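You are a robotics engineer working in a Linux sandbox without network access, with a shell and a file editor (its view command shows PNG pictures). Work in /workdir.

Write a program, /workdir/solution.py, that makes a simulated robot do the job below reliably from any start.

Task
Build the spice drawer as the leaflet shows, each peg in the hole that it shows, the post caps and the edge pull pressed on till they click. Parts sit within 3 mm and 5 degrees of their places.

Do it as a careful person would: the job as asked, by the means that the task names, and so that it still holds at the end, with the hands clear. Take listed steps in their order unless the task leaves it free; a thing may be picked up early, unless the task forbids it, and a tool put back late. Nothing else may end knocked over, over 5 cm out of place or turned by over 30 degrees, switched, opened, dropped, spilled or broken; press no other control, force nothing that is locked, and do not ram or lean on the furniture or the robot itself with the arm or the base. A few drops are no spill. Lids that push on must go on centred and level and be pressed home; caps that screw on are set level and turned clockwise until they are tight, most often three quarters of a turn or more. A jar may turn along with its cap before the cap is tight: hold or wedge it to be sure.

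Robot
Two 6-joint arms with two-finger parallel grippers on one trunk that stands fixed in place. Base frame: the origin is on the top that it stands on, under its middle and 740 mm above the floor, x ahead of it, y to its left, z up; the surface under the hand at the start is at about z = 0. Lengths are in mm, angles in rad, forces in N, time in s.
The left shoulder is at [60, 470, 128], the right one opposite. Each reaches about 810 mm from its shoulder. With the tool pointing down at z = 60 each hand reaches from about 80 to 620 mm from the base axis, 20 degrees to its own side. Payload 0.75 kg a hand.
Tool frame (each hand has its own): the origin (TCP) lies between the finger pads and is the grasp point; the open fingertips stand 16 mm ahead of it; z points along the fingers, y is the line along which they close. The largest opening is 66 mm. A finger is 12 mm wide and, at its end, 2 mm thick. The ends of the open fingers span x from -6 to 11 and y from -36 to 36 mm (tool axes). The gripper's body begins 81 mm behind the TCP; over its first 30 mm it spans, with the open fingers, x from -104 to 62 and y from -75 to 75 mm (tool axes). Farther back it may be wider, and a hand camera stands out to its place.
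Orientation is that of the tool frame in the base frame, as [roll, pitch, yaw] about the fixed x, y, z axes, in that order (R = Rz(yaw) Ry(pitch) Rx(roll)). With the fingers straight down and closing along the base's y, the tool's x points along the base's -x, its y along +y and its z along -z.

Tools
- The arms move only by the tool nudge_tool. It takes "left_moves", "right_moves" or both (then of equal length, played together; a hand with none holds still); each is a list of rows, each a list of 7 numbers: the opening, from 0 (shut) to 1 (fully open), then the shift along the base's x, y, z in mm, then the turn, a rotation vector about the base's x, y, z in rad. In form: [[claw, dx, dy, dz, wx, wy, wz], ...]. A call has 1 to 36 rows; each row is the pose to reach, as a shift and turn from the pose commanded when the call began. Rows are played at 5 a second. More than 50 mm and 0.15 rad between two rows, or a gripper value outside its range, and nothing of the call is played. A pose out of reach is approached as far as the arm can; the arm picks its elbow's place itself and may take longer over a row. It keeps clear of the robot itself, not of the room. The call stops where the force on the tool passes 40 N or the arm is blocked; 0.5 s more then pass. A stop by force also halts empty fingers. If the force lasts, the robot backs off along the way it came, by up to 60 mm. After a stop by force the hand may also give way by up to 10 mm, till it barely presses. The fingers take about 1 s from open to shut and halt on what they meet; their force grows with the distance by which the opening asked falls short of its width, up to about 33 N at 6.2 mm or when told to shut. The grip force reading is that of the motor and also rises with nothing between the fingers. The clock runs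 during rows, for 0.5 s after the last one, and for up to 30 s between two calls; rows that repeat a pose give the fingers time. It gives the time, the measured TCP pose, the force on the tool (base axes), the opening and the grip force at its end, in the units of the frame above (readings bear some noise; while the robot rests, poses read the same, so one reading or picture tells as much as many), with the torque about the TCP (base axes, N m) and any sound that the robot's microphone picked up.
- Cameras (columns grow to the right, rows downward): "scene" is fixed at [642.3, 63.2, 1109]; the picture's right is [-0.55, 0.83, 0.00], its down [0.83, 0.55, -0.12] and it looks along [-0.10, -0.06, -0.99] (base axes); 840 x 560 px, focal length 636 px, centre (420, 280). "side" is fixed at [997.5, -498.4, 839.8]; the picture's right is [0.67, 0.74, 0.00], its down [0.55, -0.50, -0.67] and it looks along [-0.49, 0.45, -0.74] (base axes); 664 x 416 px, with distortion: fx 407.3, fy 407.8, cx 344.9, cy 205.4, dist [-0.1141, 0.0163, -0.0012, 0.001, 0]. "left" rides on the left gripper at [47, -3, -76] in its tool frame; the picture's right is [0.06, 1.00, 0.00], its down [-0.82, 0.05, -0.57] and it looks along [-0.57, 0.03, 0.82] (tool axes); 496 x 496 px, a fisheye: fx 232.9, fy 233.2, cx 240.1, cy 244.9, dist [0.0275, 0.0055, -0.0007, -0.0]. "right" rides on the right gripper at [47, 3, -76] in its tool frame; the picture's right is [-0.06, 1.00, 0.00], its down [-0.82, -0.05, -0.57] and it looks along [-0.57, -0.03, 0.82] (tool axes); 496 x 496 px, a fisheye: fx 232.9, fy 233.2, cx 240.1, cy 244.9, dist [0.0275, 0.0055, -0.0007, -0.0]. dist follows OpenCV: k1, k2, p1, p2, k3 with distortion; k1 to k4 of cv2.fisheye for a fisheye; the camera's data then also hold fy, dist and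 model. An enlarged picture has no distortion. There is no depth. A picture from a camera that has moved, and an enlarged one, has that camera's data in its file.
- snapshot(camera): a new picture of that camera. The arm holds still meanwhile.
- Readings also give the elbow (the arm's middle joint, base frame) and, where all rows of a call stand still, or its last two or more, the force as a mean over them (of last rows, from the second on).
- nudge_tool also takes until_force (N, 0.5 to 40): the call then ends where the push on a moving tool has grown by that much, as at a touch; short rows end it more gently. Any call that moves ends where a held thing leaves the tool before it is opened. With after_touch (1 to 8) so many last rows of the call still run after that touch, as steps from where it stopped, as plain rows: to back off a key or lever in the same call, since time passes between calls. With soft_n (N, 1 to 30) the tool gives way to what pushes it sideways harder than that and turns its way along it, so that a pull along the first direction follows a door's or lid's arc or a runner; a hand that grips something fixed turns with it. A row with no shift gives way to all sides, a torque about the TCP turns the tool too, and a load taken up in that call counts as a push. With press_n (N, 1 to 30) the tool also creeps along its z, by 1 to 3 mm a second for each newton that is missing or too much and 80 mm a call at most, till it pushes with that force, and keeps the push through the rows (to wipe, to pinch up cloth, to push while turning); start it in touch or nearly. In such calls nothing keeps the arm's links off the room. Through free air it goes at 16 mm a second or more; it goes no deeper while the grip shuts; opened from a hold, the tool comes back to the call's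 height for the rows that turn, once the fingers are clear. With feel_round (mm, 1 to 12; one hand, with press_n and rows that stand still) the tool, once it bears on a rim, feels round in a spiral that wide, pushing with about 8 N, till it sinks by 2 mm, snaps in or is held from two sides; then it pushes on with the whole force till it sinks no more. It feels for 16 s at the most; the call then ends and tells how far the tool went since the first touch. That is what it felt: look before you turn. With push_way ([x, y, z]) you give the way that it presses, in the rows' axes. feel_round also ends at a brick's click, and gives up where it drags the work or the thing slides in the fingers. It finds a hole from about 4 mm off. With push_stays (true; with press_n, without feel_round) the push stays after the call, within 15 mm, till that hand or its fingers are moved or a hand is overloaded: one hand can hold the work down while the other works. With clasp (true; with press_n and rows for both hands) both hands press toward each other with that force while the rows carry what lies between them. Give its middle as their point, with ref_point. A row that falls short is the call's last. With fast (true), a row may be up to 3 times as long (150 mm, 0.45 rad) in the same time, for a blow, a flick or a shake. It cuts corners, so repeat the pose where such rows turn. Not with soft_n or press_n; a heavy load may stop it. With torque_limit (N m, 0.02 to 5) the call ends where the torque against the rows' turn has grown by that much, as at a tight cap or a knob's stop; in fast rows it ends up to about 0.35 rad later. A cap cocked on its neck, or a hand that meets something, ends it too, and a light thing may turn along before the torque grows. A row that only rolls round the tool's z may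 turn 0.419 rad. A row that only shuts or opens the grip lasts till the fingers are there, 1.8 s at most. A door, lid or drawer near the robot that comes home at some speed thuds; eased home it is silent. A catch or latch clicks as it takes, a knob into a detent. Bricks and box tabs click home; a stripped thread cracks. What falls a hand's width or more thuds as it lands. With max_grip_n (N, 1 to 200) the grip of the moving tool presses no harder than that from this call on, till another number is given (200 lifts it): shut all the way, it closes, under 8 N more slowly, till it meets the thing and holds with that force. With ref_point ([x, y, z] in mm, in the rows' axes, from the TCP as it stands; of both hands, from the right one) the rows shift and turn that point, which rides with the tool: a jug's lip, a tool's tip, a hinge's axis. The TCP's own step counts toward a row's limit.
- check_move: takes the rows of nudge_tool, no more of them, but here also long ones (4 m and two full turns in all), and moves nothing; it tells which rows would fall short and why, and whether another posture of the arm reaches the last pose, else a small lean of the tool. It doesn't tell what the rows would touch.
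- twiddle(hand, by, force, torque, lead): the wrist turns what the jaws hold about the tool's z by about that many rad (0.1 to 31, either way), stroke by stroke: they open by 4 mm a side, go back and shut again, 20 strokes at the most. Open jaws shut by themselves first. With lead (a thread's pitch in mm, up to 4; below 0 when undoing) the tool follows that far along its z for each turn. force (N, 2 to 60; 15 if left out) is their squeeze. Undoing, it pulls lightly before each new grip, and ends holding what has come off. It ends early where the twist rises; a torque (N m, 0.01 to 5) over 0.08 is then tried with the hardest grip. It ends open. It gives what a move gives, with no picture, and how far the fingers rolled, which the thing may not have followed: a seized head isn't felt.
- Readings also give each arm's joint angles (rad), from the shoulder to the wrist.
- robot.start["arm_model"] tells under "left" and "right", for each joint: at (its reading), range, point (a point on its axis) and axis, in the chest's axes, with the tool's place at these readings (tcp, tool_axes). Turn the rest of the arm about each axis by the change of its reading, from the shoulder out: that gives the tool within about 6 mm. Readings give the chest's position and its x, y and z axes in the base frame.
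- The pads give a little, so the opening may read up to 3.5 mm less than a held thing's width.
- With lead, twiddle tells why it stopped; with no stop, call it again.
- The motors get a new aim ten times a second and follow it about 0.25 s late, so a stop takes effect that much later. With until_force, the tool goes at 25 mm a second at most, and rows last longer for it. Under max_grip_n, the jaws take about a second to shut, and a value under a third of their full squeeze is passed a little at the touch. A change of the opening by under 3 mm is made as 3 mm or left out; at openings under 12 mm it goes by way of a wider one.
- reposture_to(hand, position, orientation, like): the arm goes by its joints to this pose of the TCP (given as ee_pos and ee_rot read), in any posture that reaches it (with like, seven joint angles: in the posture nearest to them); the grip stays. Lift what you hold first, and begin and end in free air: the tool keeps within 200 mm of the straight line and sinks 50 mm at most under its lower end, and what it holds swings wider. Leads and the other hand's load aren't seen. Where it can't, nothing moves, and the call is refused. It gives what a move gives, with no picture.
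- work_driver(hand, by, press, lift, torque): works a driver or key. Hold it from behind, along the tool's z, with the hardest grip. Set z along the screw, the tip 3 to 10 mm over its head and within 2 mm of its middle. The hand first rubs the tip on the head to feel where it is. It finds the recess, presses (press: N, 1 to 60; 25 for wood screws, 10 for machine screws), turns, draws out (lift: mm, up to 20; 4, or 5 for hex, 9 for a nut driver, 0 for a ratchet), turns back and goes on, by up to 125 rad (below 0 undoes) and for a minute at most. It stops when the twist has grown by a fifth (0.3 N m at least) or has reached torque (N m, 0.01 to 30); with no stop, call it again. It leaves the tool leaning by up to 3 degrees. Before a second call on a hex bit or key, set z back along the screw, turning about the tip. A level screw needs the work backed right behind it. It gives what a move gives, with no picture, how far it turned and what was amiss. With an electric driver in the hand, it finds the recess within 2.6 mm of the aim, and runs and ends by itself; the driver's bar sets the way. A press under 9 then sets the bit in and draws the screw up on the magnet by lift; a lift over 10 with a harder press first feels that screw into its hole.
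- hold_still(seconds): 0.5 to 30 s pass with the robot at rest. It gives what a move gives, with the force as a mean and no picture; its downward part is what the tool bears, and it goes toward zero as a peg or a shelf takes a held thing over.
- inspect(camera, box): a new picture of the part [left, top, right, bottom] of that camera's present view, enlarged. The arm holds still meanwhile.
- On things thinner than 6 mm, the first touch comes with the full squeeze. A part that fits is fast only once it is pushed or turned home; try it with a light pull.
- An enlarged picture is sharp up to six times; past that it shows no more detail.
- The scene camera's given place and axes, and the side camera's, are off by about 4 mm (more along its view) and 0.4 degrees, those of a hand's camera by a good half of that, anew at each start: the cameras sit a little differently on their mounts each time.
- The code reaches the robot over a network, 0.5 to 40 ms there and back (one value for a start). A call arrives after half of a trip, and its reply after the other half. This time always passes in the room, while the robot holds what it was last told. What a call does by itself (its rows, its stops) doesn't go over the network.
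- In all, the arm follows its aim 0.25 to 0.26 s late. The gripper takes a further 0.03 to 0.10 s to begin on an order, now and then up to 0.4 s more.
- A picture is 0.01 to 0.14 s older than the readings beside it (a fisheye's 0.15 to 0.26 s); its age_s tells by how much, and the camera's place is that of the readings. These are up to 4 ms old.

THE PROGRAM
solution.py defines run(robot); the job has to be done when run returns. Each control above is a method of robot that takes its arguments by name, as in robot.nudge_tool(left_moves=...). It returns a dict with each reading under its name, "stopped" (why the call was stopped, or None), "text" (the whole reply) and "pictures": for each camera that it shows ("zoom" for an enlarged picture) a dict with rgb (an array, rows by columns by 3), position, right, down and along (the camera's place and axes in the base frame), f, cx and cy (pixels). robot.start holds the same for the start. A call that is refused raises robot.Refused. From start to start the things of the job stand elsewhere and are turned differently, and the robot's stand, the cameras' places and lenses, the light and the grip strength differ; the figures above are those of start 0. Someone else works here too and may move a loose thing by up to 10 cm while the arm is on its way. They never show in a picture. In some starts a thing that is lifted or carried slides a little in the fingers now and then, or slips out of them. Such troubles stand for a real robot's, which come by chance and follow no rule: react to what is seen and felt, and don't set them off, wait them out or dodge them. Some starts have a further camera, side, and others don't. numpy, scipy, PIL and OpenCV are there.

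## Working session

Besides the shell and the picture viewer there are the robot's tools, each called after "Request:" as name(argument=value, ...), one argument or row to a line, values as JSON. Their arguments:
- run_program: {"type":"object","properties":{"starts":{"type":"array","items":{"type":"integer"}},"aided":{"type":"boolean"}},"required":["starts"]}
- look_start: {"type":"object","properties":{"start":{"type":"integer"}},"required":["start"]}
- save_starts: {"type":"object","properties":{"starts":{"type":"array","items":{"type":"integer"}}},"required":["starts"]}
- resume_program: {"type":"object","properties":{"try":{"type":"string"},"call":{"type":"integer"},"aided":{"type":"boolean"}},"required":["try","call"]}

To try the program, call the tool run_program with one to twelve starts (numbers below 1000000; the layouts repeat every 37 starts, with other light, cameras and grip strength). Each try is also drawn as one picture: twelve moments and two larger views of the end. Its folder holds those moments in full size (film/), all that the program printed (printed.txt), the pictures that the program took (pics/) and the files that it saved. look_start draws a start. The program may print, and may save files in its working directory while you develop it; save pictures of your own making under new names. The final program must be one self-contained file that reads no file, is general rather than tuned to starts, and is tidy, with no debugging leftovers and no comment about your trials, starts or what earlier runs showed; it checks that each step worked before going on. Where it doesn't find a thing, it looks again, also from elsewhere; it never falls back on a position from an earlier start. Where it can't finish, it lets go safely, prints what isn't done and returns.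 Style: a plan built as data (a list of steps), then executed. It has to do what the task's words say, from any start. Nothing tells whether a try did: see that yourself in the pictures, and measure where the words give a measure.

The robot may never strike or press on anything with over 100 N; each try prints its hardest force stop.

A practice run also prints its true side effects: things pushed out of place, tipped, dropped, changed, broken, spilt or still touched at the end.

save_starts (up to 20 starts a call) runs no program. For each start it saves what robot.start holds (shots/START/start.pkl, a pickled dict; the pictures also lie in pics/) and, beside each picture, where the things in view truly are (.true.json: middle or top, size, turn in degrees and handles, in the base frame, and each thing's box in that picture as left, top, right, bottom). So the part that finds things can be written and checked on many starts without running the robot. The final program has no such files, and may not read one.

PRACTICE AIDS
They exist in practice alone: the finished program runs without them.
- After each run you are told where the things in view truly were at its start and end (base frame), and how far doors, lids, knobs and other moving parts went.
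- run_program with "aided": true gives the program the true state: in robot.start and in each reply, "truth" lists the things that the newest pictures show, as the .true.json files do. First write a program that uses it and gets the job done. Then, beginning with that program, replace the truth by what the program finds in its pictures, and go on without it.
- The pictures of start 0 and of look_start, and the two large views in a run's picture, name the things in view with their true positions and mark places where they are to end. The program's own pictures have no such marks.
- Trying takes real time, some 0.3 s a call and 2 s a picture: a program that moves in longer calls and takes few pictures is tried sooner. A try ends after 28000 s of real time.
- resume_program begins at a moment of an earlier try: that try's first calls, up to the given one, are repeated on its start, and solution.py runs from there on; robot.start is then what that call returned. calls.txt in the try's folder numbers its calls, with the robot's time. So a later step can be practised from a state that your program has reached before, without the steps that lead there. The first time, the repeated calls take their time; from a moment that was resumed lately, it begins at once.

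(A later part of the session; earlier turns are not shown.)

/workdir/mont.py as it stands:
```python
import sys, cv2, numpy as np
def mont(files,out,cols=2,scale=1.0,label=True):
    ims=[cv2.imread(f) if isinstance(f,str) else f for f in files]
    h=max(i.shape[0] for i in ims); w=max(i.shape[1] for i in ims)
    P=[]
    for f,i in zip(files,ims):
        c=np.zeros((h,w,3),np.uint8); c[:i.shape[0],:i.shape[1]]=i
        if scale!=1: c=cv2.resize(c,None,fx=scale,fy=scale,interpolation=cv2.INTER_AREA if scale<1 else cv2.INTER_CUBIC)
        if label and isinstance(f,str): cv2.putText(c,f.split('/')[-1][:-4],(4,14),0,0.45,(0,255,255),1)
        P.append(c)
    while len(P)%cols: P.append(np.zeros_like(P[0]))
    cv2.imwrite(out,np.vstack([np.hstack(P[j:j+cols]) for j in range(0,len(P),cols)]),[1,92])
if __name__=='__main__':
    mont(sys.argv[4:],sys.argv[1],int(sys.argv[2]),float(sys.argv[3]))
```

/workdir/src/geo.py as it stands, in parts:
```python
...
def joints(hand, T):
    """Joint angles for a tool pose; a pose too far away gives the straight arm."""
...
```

```bash
cd /workdir && cat src/shapes.py src/fit.py dev.py exp/base.py exp/e2.py
```

```text
# ---------------------------------------------------------------- shapes

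def box(x0, x1, y0, y1, z0, z1):
    return [[min(x0, x1), min(y0, y1), min(z0, z1)], [max(x0, x1), max(y0, y1), max(z0, z1)]]


def square(half, z0, z1, x=0.0, y=0.0):
    return box(x - half, x + half, y - half, y + half, z0, z1)


class Shape:
    """A solid of boxes and upright rods (radius, z0, z1), with round (x, y, z, r) and square (x, y, z, half) holes."""

    def __init__(self, boxes=(), rods=(), round_holes=(), square_holes=(), spacing=1.0, floor=-np.inf):
        self.boxes, self.rods, self.spacing = np.array(boxes, float).reshape(-1, 2, 3), list(rods), spacing
        self.floor = floor
        parts = [self._box_edges()]
        for x, y, z, r in list(round_holes) + [(0, 0, z, r) for r, z0, z1 in rods for z in (z0, z1)]:
            a = np.arange(0, 2 * np.pi, min(spacing / r, 0.4))
            parts.append((np.c_[x + r * np.cos(a), y + r * np.sin(a), z + 0 * a], np.c_[-np.sin(a), np.cos(a), 0 * a]))
        for x, y, z, h in square_holes:
            t = np.linspace(-0.8 * h, 0.8 * h, max(5, int(2 * h / spacing)))
            for k in range(4):
                R = rot_z(k * np.pi / 2)
                parts.append((np.c_[t, h + 0 * t, 0 * t] @ R.T + [x, y, z], np.tile(R[:, 0], (len(t), 1))))
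        P, D = (np.vstack(p) for p in zip(*parts))
        self.points, self.directions = P[P[:, 2] > floor], D[P[:, 2] > floor]
        hull = list(self.boxes) + [square(r, z0, z1) for r, z0, z1 in rods]
        self.bounds = np.array([np.min(hull, (0, 1)), np.max(hull, (0, 1))])

    def contains(self, P, margin=0.0):
        inside = ((P[:, None] > self.boxes[:, 0] - margin) & (P[:, None] < self.boxes[:, 1] + margin)).all(2).any(1)
        for r, z0, z1 in self.rods:
            inside |= (np.hypot(P[:, 0], P[:, 1]) < r + margin) & (P[:, 2] > z0 - margin) & (P[:, 2] < z1 + margin)
        return inside

    def _box_edges(self):
        points, directions, E = [np.zeros((0, 3))], [np.zeros((0, 3))], np.eye(3)
        for corners in self.boxes:
            for k in range(3):
                i, j = (k + 1) % 3, (k + 2) % 3
                count = max(1, int((corners[1, k] - corners[0, k]) / self.spacing))
                t = corners[0, k] + (np.arange(count) + 0.5) / count * (corners[1, k] - corners[0, k])
                for a in corners[:, i]:
                    for b in corners[:, j]:
                        P = t[:, None] * E[k] + a * E[i] + b * E[j]
                        filled = sum(self.contains(P + 0.02 * (s * E[i] + u * E[j])).astype(int) for s in (-1, 1) for u in (-1, 1))
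                        points.append(P[filled == 1])
                        directions.append(np.tile(E[k], ((filled == 1).sum(), 1)))
        return np.vstack(points), np.vstack(directions)

    def edges(self, eye):
        """Points on the edges, and on the rods' outlines as seen from eye, with their directions."""
        P, D = [self.points], [self.directions]
        for r, z0, z1 in self.rods:
            z = np.arange(max(z0, self.floor) + 0.5, z1, self.spacing)
            spread = np.arccos(min(1.0, r / max(np.hypot(eye[0], eye[1]), 1e-6)))
            for a in np.arctan2(eye[1], eye[0]) + np.array([-spread, spread]):
                P.append(np.c_[r * np.cos(a) + 0 * z, r * np.sin(a) + 0 * z, z])
                D.append(np.tile(UP, (len(z), 1)))
        return np.vstack(P), np.vstack(D)

    def hides(self, eye, P):
        """Which points the shape hides from eye."""
        d = P - eye
        d[np.abs(d) < 1e-9] = 1e-9
        hidden = np.zeros(len(P), bool)

        def crosses(boxes, d):
            a, b = (boxes[None, :, 0] + 0.03 - eye) / d[:, None], (boxes[None, :, 1] - 0.03 - eye) / d[:, None]
            return (np.maximum(np.minimum(a, b).max(2), 0) < np.minimum(np.maximum(a, b).min(2), 1)).any(1)

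        near = crosses(self.bounds[None], d)
        d = d[near]
        if len(d):
            hit = crosses(self.boxes, d) if len(self.boxes) else np.zeros(len(d), bool)
            for r, z0, z1 in self.rods:
                a, b = (d[:, :2] ** 2).sum(1), d[:, :2] @ eye[:2]
                root = np.sqrt(np.maximum(b * b - a * (eye[:2] @ eye[:2] - (r - 0.05) ** 2), 0))
                s, u = (z0 + 0.03 - eye[2]) / d[:, 2], (z1 - 0.03 - eye[2]) / d[:, 2]
                hit |= np.maximum((-b - root) / a, np.maximum(np.minimum(s, u), 0)) < np.minimum((-b + root) / a, np.minimum(np.maximum(s, u), 1))
            hidden[near] = hit
        return hidden


SOCKETS = [(x, y) for x in (-108, 108) for y in (-128, 128)]
HOLES = [(x, y) for x in (-66, -22, 22, 66) for y in (30, 64, 98)]
BOTTOM = Shape([box(-120, 120, -140, 140, -12, 0)], round_holes=[(x, y, 0, 4.75) for x, y in HOLES],
               square_holes=[(x, y, 0, 6.3) for x, y in SOCKETS], floor=-0.5)


# ---------------------------------------------------------------- fitting shapes to pictures

class Body:
    """A shape at a pose. sigma, if given, frees the pose in a fit: its spread along and about the body's axes."""

    def __init__(self, shape, T, sigma=None, used=True, pivot=(0, 0, 0)):
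        self.shape, self.T, self.used, self.pivot = shape, T.copy(), used, pose(pivot)
        self.sigma = None if sigma is None else np.r_[sigma[:3], np.array(sigma[3:]) * DEG]
        self.riding = False
        self.score, self.count, self.spread = 0.0, 0, None

    def moved(self, d):
        return self.T @ self.pivot @ small_pose(d) @ inv(self.pivot)

    def offset(self, start):
        return as_vector(inv(start @ self.pivot) @ self.T @ self.pivot)


class Sight:
    """Pictures from one camera pose and the bodies in them. A riding body's pose is in the camera's frame."""

    def __init__(self, views, camera, bodies):
        self.views, self.camera, self.bodies = views, camera, bodies

    def in_camera(self, body):
        return body.T if body.riding else inv(self.camera.T) @ body.T

    def outline(self, body, view, spacing=4.0):
        """The body's edge points that this view should show, and their directions, in the body's frame."""
        C = self.in_camera(body)
        P, D = body.shape.edges(inv(C)[:3, 3])
        X = apply(C, P)
        uv = view.project(X)
        along = np.linalg.norm(view.project(X + 0.5 * D @ C[:3, :3].T) - uv, axis=1) * 2
        keep = view.inside(uv, 4) & (X[:, 2] > 10) & (along * np.linalg.norm(X, axis=1) > 0.15 * view.f)
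        keep &= (np.arange(len(P)) * 0.618034) % 1 < along * body.shape.spacing / spacing
        P, D, X = P[keep], D[keep], X[keep]
        seen = np.ones(len(P), bool)
        for other in self.bodies:
            B = inv(self.in_camera(other))
            if seen.any():
                seen[seen] = ~other.shape.hides(B[:3, 3], apply(B, X[seen]))
        return P[seen], D[seen]

    def normals(self, body, view, P, D):
        C = self.in_camera(body)
        X = apply(C, P)
        uv = view.project(X)
        t = view.project(X + 0.2 * D @ C[:3, :3].T) - uv
        t /= np.maximum(np.linalg.norm(t, axis=1, keepdims=True), 1e-9)
        return X, uv, np.c_[-t[:, 1], t[:, 0]]

    @staticmethod
    def steps(view, uv, n, reach):
        """For each point the three clearest steps in colour across its edge: offsets in pixels and strengths."""
        s = np.arange(-reach - 2, reach + 2.1, 0.5 if reach < 5 else 1.0)
        t = np.c_[n[:, 1], -n[:, 0]]
        at = uv[:, None, None] + s[None, :, None, None] * n[:, None, None] + np.array([-2, 0, 2])[None, None, :, None] * t[:, None, None]
        profile = sample(view.smooth(0.9), at).mean(2)
        k = int(round(1 / (s[1] - s[0])))
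        g = np.linalg.norm(profile[:, 2 * k:] - profile[:, :-2 * k], axis=2)
        a, b, c = g[:, :-2], g[:, 1:-1], g[:, 2:]
        peak = np.where((b > a) & (b >= c), b, 0)
        place = s[k + 1:-k - 1] + (s[1] - s[0]) * 0.5 * (a - c) / np.minimum(a - 2 * b + c, -1e-9) * (peak > 0)
        best = np.argsort(-peak, 1)[:, :3]
        return np.take_along_axis(place, best, 1), np.take_along_axis(peak, best, 1)

    def refine(self, reaches=(10, 6, 3, 2), starts=None):
        """Moves the free poses till the edges lie on the steps in the pictures; gives the share that does."""
        free = [b for b in [self.camera] + self.bodies if b.sigma is not None]
        starts = starts or [b.T.copy() for b in free]
        slot = {id(b): slice(6 * i, 6 * i + 6) for i, b in enumerate(free)}
        used = [b for b in self.bodies if b.used]
        prior = np.concatenate([1 / b.sigma ** 2 for b in free]) if free else np.zeros(0)
        H = np.diag(prior)
        for reach in reaches:
            matches = []
            for body in used:
                for view in self.views:
                    P, D = self.outline(body, view)
                    if len(P):
                        _, uv, n = self.normals(body, view, P, D)
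                        matches.append((body, view, P, uv, n) + self.steps(view, uv, n, reach))
            for width in (0.6 * reach, 0.45 * reach, 0.35 * reach) if free else ():
                H = np.diag(prior)
                g = -prior * np.concatenate([b.offset(s) for b, s in zip(free, starts)])
                for body, view, P, uv, n, place, strength in matches:
                    C = self.in_camera(body)
                    X = apply(C, P)
                    now = view.project(X)
                    miss = place - ((now - uv) * n).sum(1)[:, None]
                    like = np.clip((strength - FAINT) / (CLEAR - FAINT), 0, 1) * (1 + np.minimum(strength, 0.3)) / (1 + (miss / width) ** 2) ** 2
                    pick = like.argmax(1)[:, None]
                    w, r = np.take_along_axis(like, pick, 1)[:, 0] / EDGE_NOISE ** 2, np.take_along_axis(miss, pick, 1)[:, 0]
                    G = np.stack([((view.project(X + 0.05 * e) - now) * n).sum(1) / 0.05 for e in np.eye(3)], 1)
                    J = np.zeros((len(P), len(prior)))
                    if id(body) in slot:
                        A = G @ C[:3, :3]
                        J[:, slot[id(body)]] = np.c_[A, np.cross(P - body.pivot[:3, 3], A)]
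                    if id(self.camera) in slot and not body.riding:
                        J[:, slot[id(self.camera)]] = -np.c_[G, np.cross(X - self.camera.pivot[:3, 3], G)]
                    H += (J.T * w) @ J
                    g += (J.T * w) @ r
                step = np.linalg.solve(H, g)
                for b in free:
                    b.T = b.moved(step[slot[id(b)]])
        covariance = np.linalg.inv(H) if free else None
        for b in free:
            b.spread = covariance[slot[id(b)], slot[id(b)]]
        return self.rate()

    def rate(self):
        """Gives each body the share of its edge points that lie on a step, and returns that share over all."""
        good = total = 0
        for body in self.bodies:
            hits = np.zeros(0)
            for view in self.views if body.used else ():
                P, D = self.outline(body, view)
                if len(P):
                    place, strength = self.steps(view, *self.normals(body, view, P, D)[1:], 3)
                    hits = np.r_[hits, (np.clip((strength - FAINT) / (CLEAR - FAINT), 0, 1) * np.exp(-(place / 1.5) ** 2)).max(1)]
            body.score, body.count = (hits.mean() if len(hits) else 0.0), len(hits)
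            good, total = good + hits.sum(), total + len(hits)
        return good / max(total, 1)

    def search(self, mover, offsets, view, bodies, slack=2, keep=3, apart=1.0):
        """The few poses of mover, out of many offsets from its pose, at which the bodies' edges lie best on the picture's."""
        X, bins = [], []
        for body in bodies:
            P, D = self.outline(body, view, 6.0)
            x, _, n = self.normals(body, view, P, D)
            X.append(x)
            bins.append(np.round(np.arctan2(n[:, 1], n[:, 0]) / (np.pi / 8)).astype(int) % 8)
        X, bins = np.vstack(X), np.concatenate(bins)
        if len(X) < 8:
            return []
        some = np.linspace(0, len(X) - 1, min(len(X), 260)).astype(int)
        X, bins, maps = X[some], bins[some], edge_maps(view, slack)
        R, t = Rotation.from_rotvec(offsets[:, 3:]).as_matrix(), offsets[:, :3]
        F = mover.pivot if mover is self.camera else self.in_camera(mover) @ mover.pivot
        Y = apply(inv(F), X)
        score = np.zeros(len(offsets))
        for i in range(0, len(offsets), 1500):
            r, d = R[i:i + 1500], t[i:i + 1500, None]
            Z = (Y - d) @ r if mover is self.camera else Y @ r.transpose(0, 2, 1) + d
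            uv = np.round(view.project(apply(F, Z))).astype(int)
            value = maps[bins, np.clip(uv[..., 1], 0, view.height - 1), np.clip(uv[..., 0], 0, view.width - 1)]
            score[i:i + 1500] = np.where(view.inside(uv), value, 0.15).mean(1)
        scale = np.maximum(np.abs(offsets).max(0), 1e-9)
        score *= 1 - 0.08 * ((offsets / scale) ** 2).max(1)
        found, centre = [], view.project(X[::10])
        for i in np.argsort(-score)[:300]:
            Z = (Y[::10] - t[i]) @ R[i] if mover is self.camera else Y[::10] @ R[i].T + t[i]
            flow = view.project(apply(F, Z)) - centre
            if all(np.abs(flow - other).max() > apart * (3 * slack + 2) for _, other in found):
                found.append((mover.moved(offsets[i]), flow))
                if len(found) == keep:
                    break
        return [T for T, _ in found]

    def best_of(self, mover, poses, reaches=(8, 4, 2), judge=None):
        """Refines from each of the poses for mover and keeps the best outcome."""
        free = [b for b in [self.camera] + self.bodies if b.sigma is not None]
        starts, best = [b.T.copy() for b in free], None
        for T in poses or [mover.T]:
            for b, s in zip(free, starts):
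                b.T = s.copy()
            mover.T = T.copy()
            share = self.refine(reaches, starts)
            share = judge() if judge else share
            if best is None or share > best[0]:
                best = share, [(b.T, b.spread) for b in free]
        for b, (T, spread) in zip(free, best[1]):
            b.T, b.spread = T, spread
        self.rate()
        return best[0]


FAINT, CLEAR, EDGE_NOISE = 0.02, 0.07, 2.0


def edge_maps(view, slack):
    """For eight directions, how clear an edge facing that way is within slack pixels of each pixel."""
    key = ("edges", slack)
    if key not in view._smooth:
        image = view.smooth(1.1)
        gx, gy = cv2.Sobel(image, cv2.CV_32F, 1, 0, ksize=1), cv2.Sobel(image, cv2.CV_32F, 0, 1, ksize=1)
        xx, xy, yy = (gx * gx).sum(2), (gx * gy).sum(2), (gy * gy).sum(2)
        disc = cv2.getStructuringElement(cv2.MORPH_ELLIPSE, (2 * slack + 1, 2 * slack + 1))
        maps = []
        for a in np.arange(8) * np.pi / 8:
            c, s = np.float32(np.cos(a)), np.float32(np.sin(a))
            across = np.sqrt(np.maximum(c * c * xx + 2 * c * s * xy + s * s * yy, 0))
            along = np.sqrt(np.maximum(s * s * xx - 2 * c * s * xy + c * c * yy, 0))
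            clear = np.clip((across - 2 * along - FAINT) / (1.5 * CLEAR), 0, 1)
            maps.append(cv2.GaussianBlur(cv2.dilate(clear, disc), (0, 0), 0.4 * slack + 0.3))
        view._smooth[key] = np.array(maps)
    return view._smooth[key]


def offset_grid(*axes):
    """All offsets on a grid; each axis is 0 or (reach, step), in mm for the first three and degrees for the rest."""
    ticks = [np.zeros(1) if a == 0 else np.arange(-np.ceil(a[0] / a[1]), np.ceil(a[0] / a[1]) + 0.5) * a[1] for a in axes]
    return np.stack(np.meshgrid(*ticks), -1).reshape(-1, 6) * [1, 1, 1, DEG, DEG, DEG]
import os, json, pickle, glob, sys
for _f in ['geo','cam','shapes','fit','find']:
    if os.path.exists(f'/workdir/src/{_f}.py'): exec(compile(open(f'/workdir/src/{_f}.py').read(),f'/workdir/src/{_f}.py','exec'))
from mont import mont
np.set_printoptions(precision=2, suppress=True, linewidth=170)
def loadpic(f):
    p=json.load(open(f[:-4]+'.json')); p['rgb']=cv2.imread(f)[...,::-1].copy(); return p
def bgr(x): return np.ascontiguousarray(x[...,::-1])
def grid_plan(view,cam,frame,x0,x1,y0,y1,z,res,step=10):
    xs=np.arange(x0,x1,res); ys=np.arange(y0,y1,res)
    im=bgr(plan_view(view,cam,frame,xs,ys,z)[0])
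    for x in np.arange(np.ceil(x0/step)*step,x1,step):
        r=int(round((x-x0)/res)); im[r,::4]=(255,255,0); cv2.putText(im,'%d'%x,(0,r),0,.35,(0,0,255),1)
    for y in np.arange(np.ceil(y0/step)*step,y1,step):
        c=int(round((y-y0)/res)); im[::4,c]=(255,255,0); cv2.putText(im,'%d'%y,(c,10),0,.35,(0,0,255),1)
    return im
def overlay(sight,view,scale=1,dots=True):
    im=bgr(view.rgb)
    if scale!=1: im=cv2.resize(im,None,fx=scale,fy=scale,interpolation=cv2.INTER_CUBIC)
    for b in sight.bodies:
        if not b.used: continue
        P,D=sight.outline(b,view,5/scale)
        if not len(P): continue
        _,uv,n=sight.normals(b,view,P,D); pl,st=sight.steps(view,uv,n,3)
        ok=((st>FAINT*1.5)&(np.abs(pl)<1.3)).any(1)
        for p,o in zip(uv,ok):
            q=np.round((p+.5)*scale-.5).astype(int)
            if 0<=q[0]<im.shape[1] and 0<=q[1]<im.shape[0]: im[q[1],q[0]:q[0]+2]=im[q[1]:q[1]+2,q[0]][:1]=(0,255,0) if o else (255,0,255)
    return im
import pickle
np.set_printoptions(precision=2, suppress=True, linewidth=170)
class Sim:
    def __init__(s, robot):
        s.r=robot; s.a=robot.start; s.cmd={h:s.meas(h) for h in SHOULDER}; s.claw={h:1. for h in SHOULDER}; s.log=[]; s.pics=[]
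    def meas(s,h): return pose(s.a[h+'_ee_pos'],Rotation.from_euler('xyz',s.a[h+'_ee_rot']).as_matrix())
    def go(s,h,T,claw=None,hold=0,step=30,show=True,**kw):
        if claw is not None: s.claw[h]=claw
        C=s.cmd[h]; d,an=gap(C,T); n=int(max(1,np.ceil(d/step),np.ceil(an/.12)))
        rows=[]
        for i in range(n):
            B=blend(C,T,(i+1)/n); rows.append([s.claw[h],*(B[:3,3]-C[:3,3]),*turn_vector(B[:3,:3]@C[:3,:3].T)])
        rows+=[rows[-1]]*hold
        s.a=s.r.nudge_tool(**{h+'_moves':[[float(x) for x in r] for r in rows]},**kw)
        s.cmd[h]=T.copy(); M=s.meas(h)
        s.log.append((h,T,M,s.a[h+'_joint angles'],s.a[h+'_wrist_force'],s.a[h+'_torque']))
        if show: print(h,'t',s.a['time'],'cmd',T[:3,3],'err',M[:3,3]-T[:3,3],'dq',1000*(joints(h,M)-joints(h,T)),'F',s.a[h+'_wrist_force'],'w',s.a[h+'_width'],s.a['stopped'],'st %.0f'%stretch(h,T))
        if s.a['stopped']: s.cmd[h]=M; print(s.a['text'])
    def pic(s,cam,box=None,tag=''):
        r=s.r.snapshot(camera=cam) if box is None else s.r.inspect(camera=cam,box=[int(b) for b in box])
        p=dict(list(r['pictures'].values())[0]); p['cam']=cam; p['tag']=tag
        if cam in SHOULDER: p['tool']=s.meas(cam); p['cmd']=s.cmd[cam]; p['width']=s.a[cam+'_width']
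        s.pics.append(p); return p
    def save(s): pickle.dump((s.log,s.pics),open('data.pkl','wb'))
import pickle
def run(robot):
    L=Link(robot); A={h:Arm(L,h) for h in SHOULDER}; rng=np.random.default_rng(1)
    A['right'].go(tool_pose((300,-400,250),0,0.2)); a=A['left']
    T=tool_pose((520,60,150),-.8,.78); a.go(tool_pose((450,200,220),-.6,.6),T)
    def J(): return np.array(a.reading('joint angles'))[[0,1,3,4,5,6]]*[-1,1,1,-1,1,-1]
    R=[]
    for ax in (3,4,5,0):
        L.call('reposture_to',hand='left',position=T[:3,3].tolist(),orientation=Rotation.from_matrix(T[:3,:3]).as_euler('xyz').tolist())
        d=np.zeros(6); d[ax]=.001 if ax>2 else .2
        for k in range(40):
            L.call('nudge_tool',left_moves=[[1.0]+d.tolist()])
            D=d*(k+1); R.append((ax,pose(T[:3,3]+D[:3],turn(D[3:])@T[:3,:3]),J(),a.read_pose(),a.reading('wrist_force'),a.reading('torque')))
    pickle.dump(R,open('data.pkl','wb'))
```

View /workdir/start0/pics/000_scene.png

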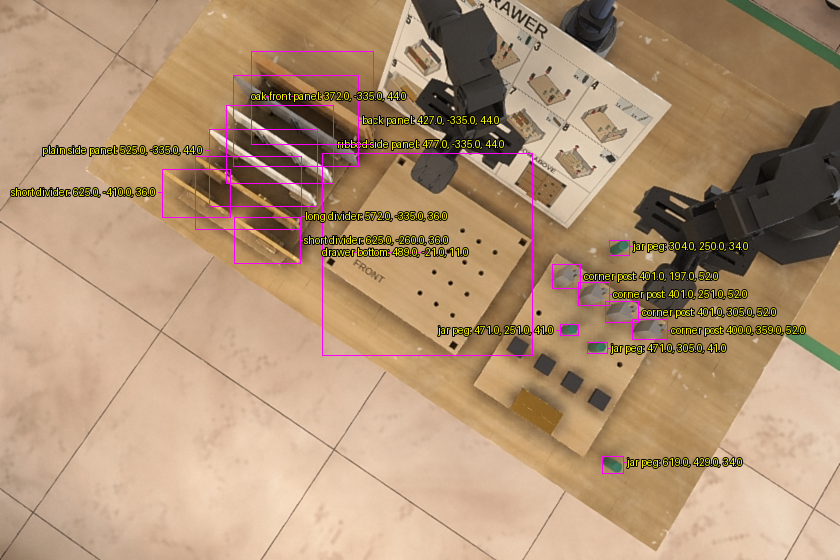

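View /workdir/start0/pics/000_side.png

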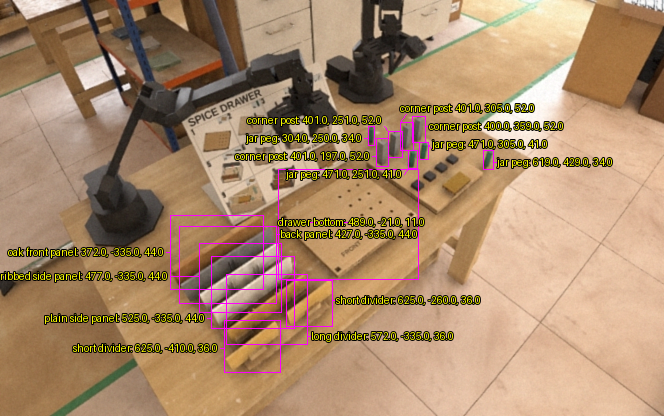

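```bash
cd /workdir && ls runs/003_start5/pics | head -50; cat shots/5/pics/000_scene.true.json | python3 -c "
import json,sys
d=json.load(sys.stdin)
for t in (d if isinstance(d,list) else d.get('things',d)): print(t)
"
```

```text
000_left.json
000_left.png
000_right.json
000_right.png
000_scene.json
000_scene.png
000_side.json
000_side.png
002_scene.json
002_scene.png
003_zoom.json
003_zoom.png
004_zoom.json
004_zoom.png
005_zoom.json
005_zoom.png
006_zoom.json
006_zoom.png
007_zoom.json
007_zoom.png
008_zoom.json
008_zoom.png
009_zoom.json
009_zoom.png
010_zoom.json
010_zoom.png
011_zoom.json
011_zoom.png
012_zoom.json
012_zoom.png
013_zoom.json
013_zoom.png
014_zoom.json
014_zoom.png
015_zoom.json
015_zoom.png
016_zoom.json
016_zoom.png
017_zoom.json
017_zoom.png
{'name': 'drawer bottom', 'centre': [499.0, -16.0, 11.0], 'size': [280.0, 240.0, 22.0], 'yaw': 93.0, 'tilt': 0, 'foot_top_z': [0.0, 22.0], 'box': [312, 215, 500, 376]}
{'name': 'corner post', 'centre': [409.0, 199.0, 52.0], 'size': [22.0, 22.0, 94.0], 'yaw': 91.0, 'tilt': 0, 'foot_top_z': [5.0, 99.0], 'box': [534, 215, 557, 245]}
{'name': 'corner post', 'centre': [408.0, 253.0, 52.0], 'size': [22.0, 22.0, 94.0], 'yaw': 91.0, 'tilt': 0, 'foot_top_z': [5.0, 99.0], 'box': [568, 215, 594, 245]}
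{'name': 'corner post', 'centre': [408.0, 307.0, 52.0], 'size': [22.0, 22.0, 94.0], 'yaw': 91.0, 'tilt': 0, 'foot_top_z': [5.0, 99.0], 'box': [602, 214, 631, 245]}
{'name': 'corner post', 'centre': [407.0, 361.0, 52.0], 'size': [22.0, 22.0, 94.0], 'yaw': 91.0, 'tilt': 0, 'foot_top_z': [5.0, 99.0], 'box': [636, 214, 668, 244]}
{'name': 'jar peg', 'centre': [671.0, -71.0, 34.0], 'size': [18.0, 18.0, 67.0], 'yaw': -95.0, 'tilt': 0, 'foot_top_z': [0.0, 67.0], 'box': [357, 396, 372, 412]}
{'name': 'jar peg', 'centre': [478.0, 254.0, 41.0], 'size': [18.0, 18.0, 67.0], 'yaw': 91.0, 'tilt': 0, 'foot_top_z': [7.0, 74.0], 'box': [572, 266, 591, 287]}
{'name': 'jar peg', 'centre': [478.0, 308.0, 41.0], 'size': [18.0, 18.0, 67.0], 'yaw': 91.0, 'tilt': 0, 'foot_top_z': [7.0, 74.0], 'box': [607, 266, 628, 287]}
{'name': 'jar peg', 'centre': [360.0, 448.0, 34.0], 'size': [18.0, 18.0, 67.0], 'yaw': -54.0, 'tilt': 0, 'foot_top_z': [0.0, 67.0], 'box': [689, 195, 713, 217]}
{'name': 'short divider', 'centre': [625.0, -410.0, 36.0], 'size': [121.0, 6.0, 54.0], 'yaw': 90.0, 'tilt': 0, 'foot_top_z': [9.0, 63.0], 'box': [89, 366, 184, 375]}
{'name': 'short divider', 'centre': [625.0, -260.0, 36.0], 'size': [121.0, 6.0, 54.0], 'yaw': 90.0, 'tilt': 0, 'foot_top_z': [9.0, 63.0], 'box': [192, 367, 282, 376]}
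{'name': 'long divider', 'centre': [572.0, -335.0, 36.0], 'size': [204.0, 11.0, 54.0], 'yaw': 90.0, 'tilt': 0, 'foot_top_z': [9.0, 63.0], 'box': [116, 329, 262, 343]}
{'name': 'plain side panel', 'centre': [525.0, -335.0, 44.0], 'size': [205.0, 6.0, 70.0], 'yaw': 90.0, 'tilt': 0, 'foot_top_z': [9.0, 79.0], 'box': [115, 296, 265, 311]}
{'name': 'ribbed side panel', 'centre': [477.0, -335.0, 44.0], 'size': [205.0, 11.0, 70.0], 'yaw': 90.0, 'tilt': 0, 'foot_top_z': [9.0, 79.0], 'box': [119, 264, 267, 282]}
{'name': 'back panel', 'centre': [427.0, -335.0, 44.0], 'size': [245.0, 11.0, 70.0], 'yaw': 90.0, 'tilt': 0, 'foot_top_z': [9.0, 79.0], 'box': [109, 231, 281, 252]}
{'name': 'oak front panel', 'centre': [372.0, -335.0, 44.0], 'size': [245.0, 21.0, 70.0], 'yaw': 90.0, 'tilt': 0, 'foot_top_z': [9.0, 79.0], 'box': [114, 197, 283, 223]}
```

```bash
cd /workdir && python3 mont.py v/a.jpg 2 1.0 runs/003_start5/pics/00[3-6]_zoom.png && python3 mont.py v/b.jpg 2 1.0 runs/003_start5/pics/00[7-9]_zoom.png runs/003_start5/pics/010_zoom.png && python3 mont.py v/c.jpg 2 1.0 runs/003_start5/pics/01[1-7]_zoom.png
```

```text
(no output)
```

View /workdir/v/a.jpg

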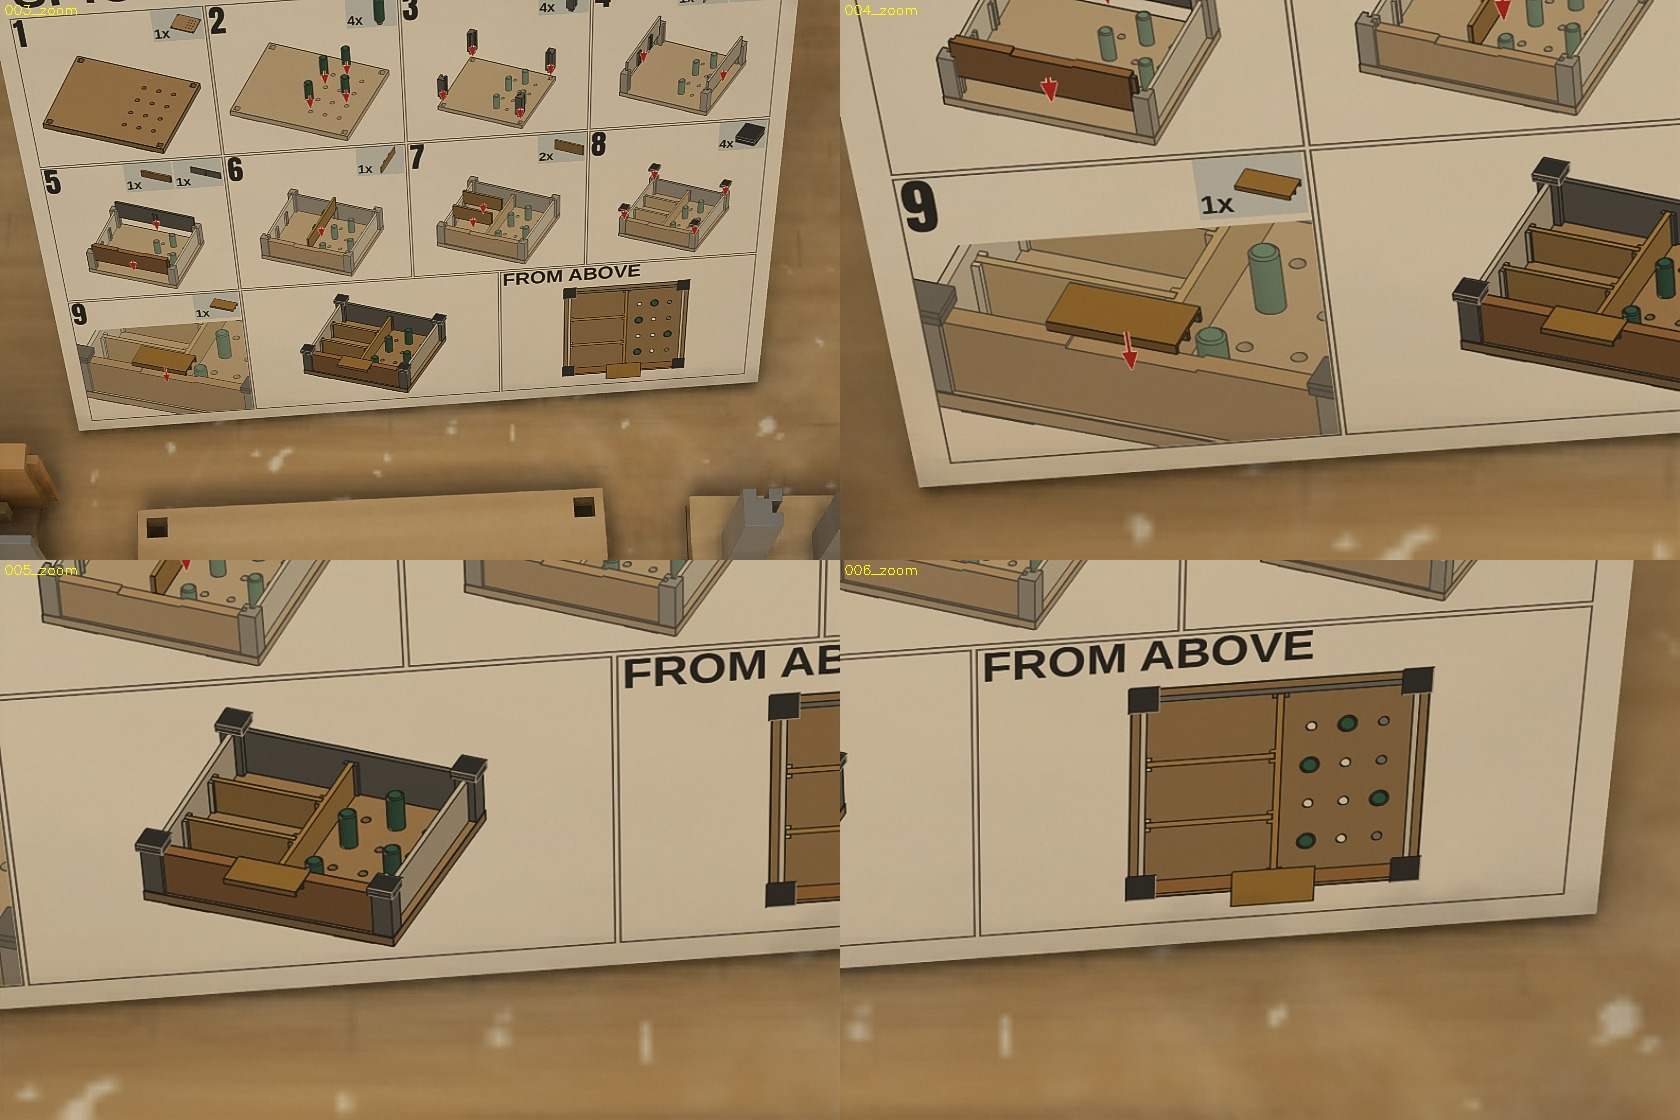

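View /workdir/v/b.jpg

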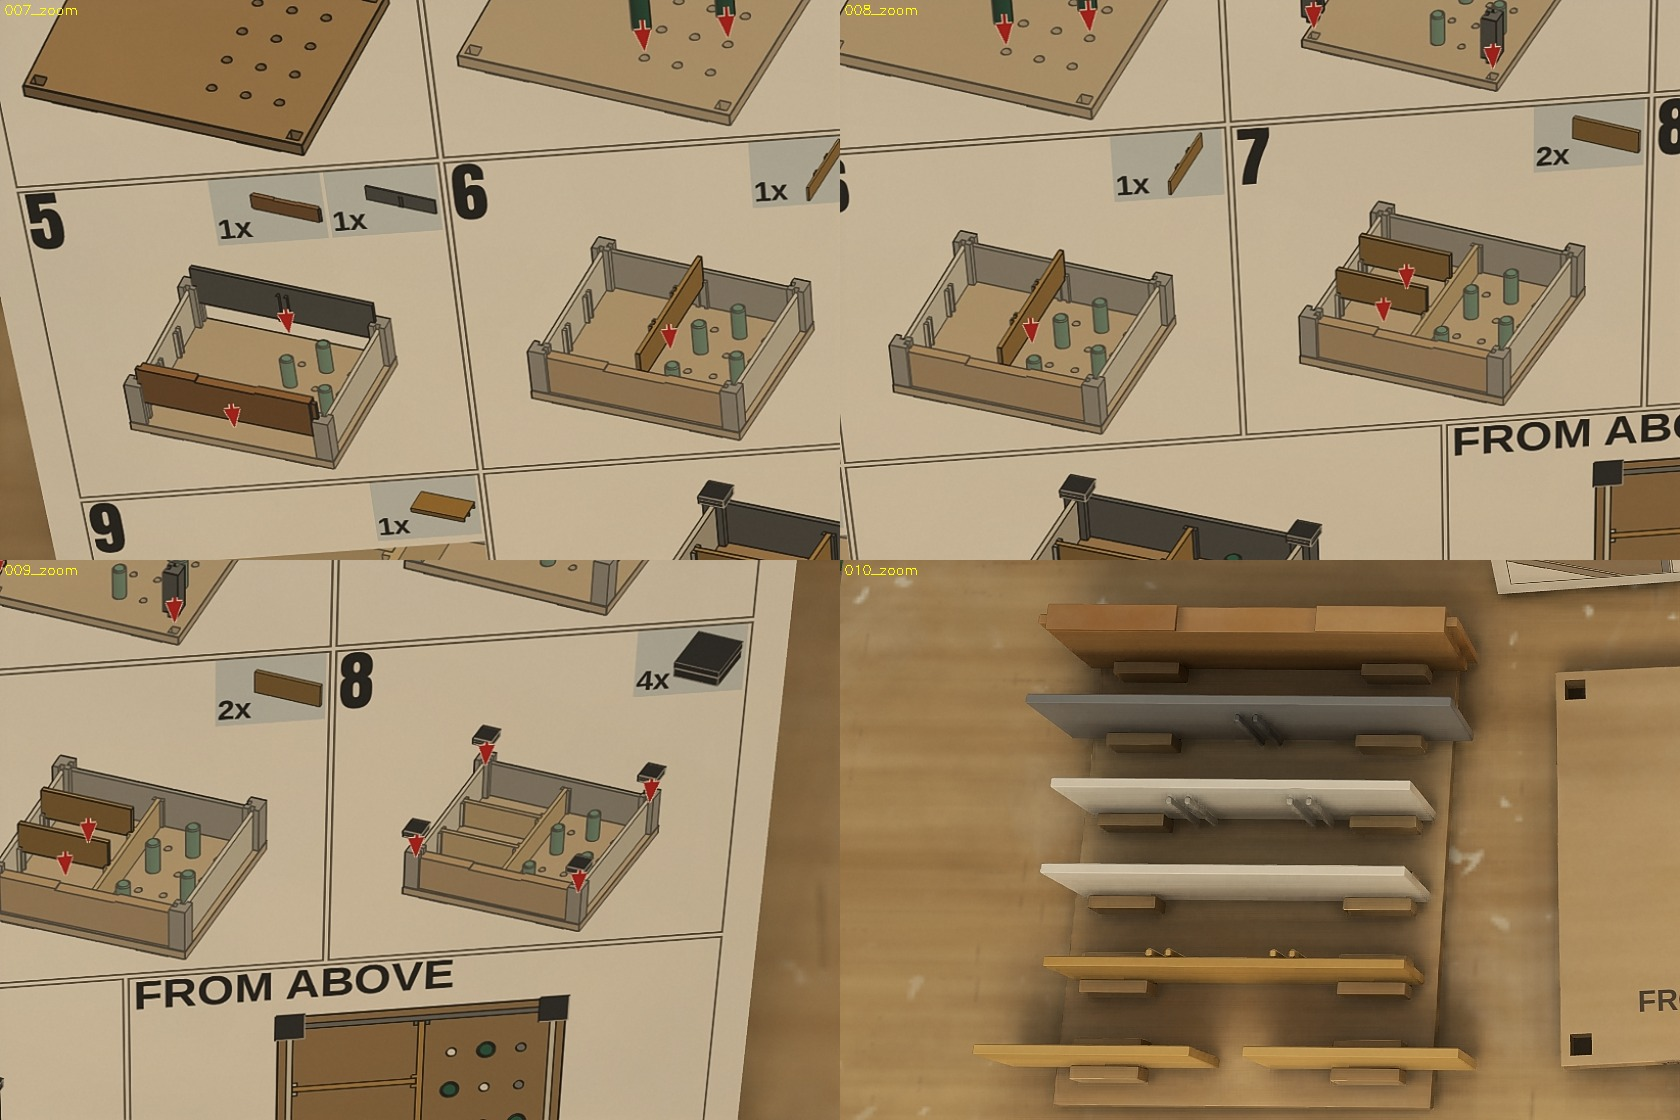

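View /workdir/v/c.jpg

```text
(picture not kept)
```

```bash
cd /workdir && cat > /tmp/a.py <<'E'
from dev import *
R=pickle.load(open('runs/010_start2/data.pkl','rb'))
for ax in (3,5,0):
    print('axis',ax)
    last=None
    for k,(a,C,J,M,F,Tq) in enumerate([r for r in R if r[0]==ax]):
        qc=joints('left',C); qm=joints('left',M)
        if k==0: q0=qc
        s=np.round((J-q0)*1e3,1)
        if last is None or np.abs(s-last).max()>0.5 or k%10==0: print(k+1,'cmd',(qc-q0)*1e3,'J',s,'p',M[:3,3]-C[:3,3],F,Tq)
        last=s
E
PYTHONPATH=. python3 /tmp/a.py
```

```text
Traceback (most recent call last):
  File "/tmp/a.py", line 1, in <module>
    from dev import *
  File "/workdir/dev.py", line 3, in <module>
    if os.path.exists(f'/workdir/src/{_f}.py'): exec(compile(open(f'/workdir/src/{_f}.py').read(),f'/workdir/src/{_f}.py','exec'))
                                                ~~~~^^^^^^^^^^^^^^^^^^^^^^^^^^^^^^^^^^^^^^^^^^^^^^^^^^^^^^^^^^^^^^^^^^^^^^^^^^^^^^
  File "/workdir/src/geo.py", line 3, in <module>
    import cv2
ModuleNotFoundError: No module named 'cv2'
```

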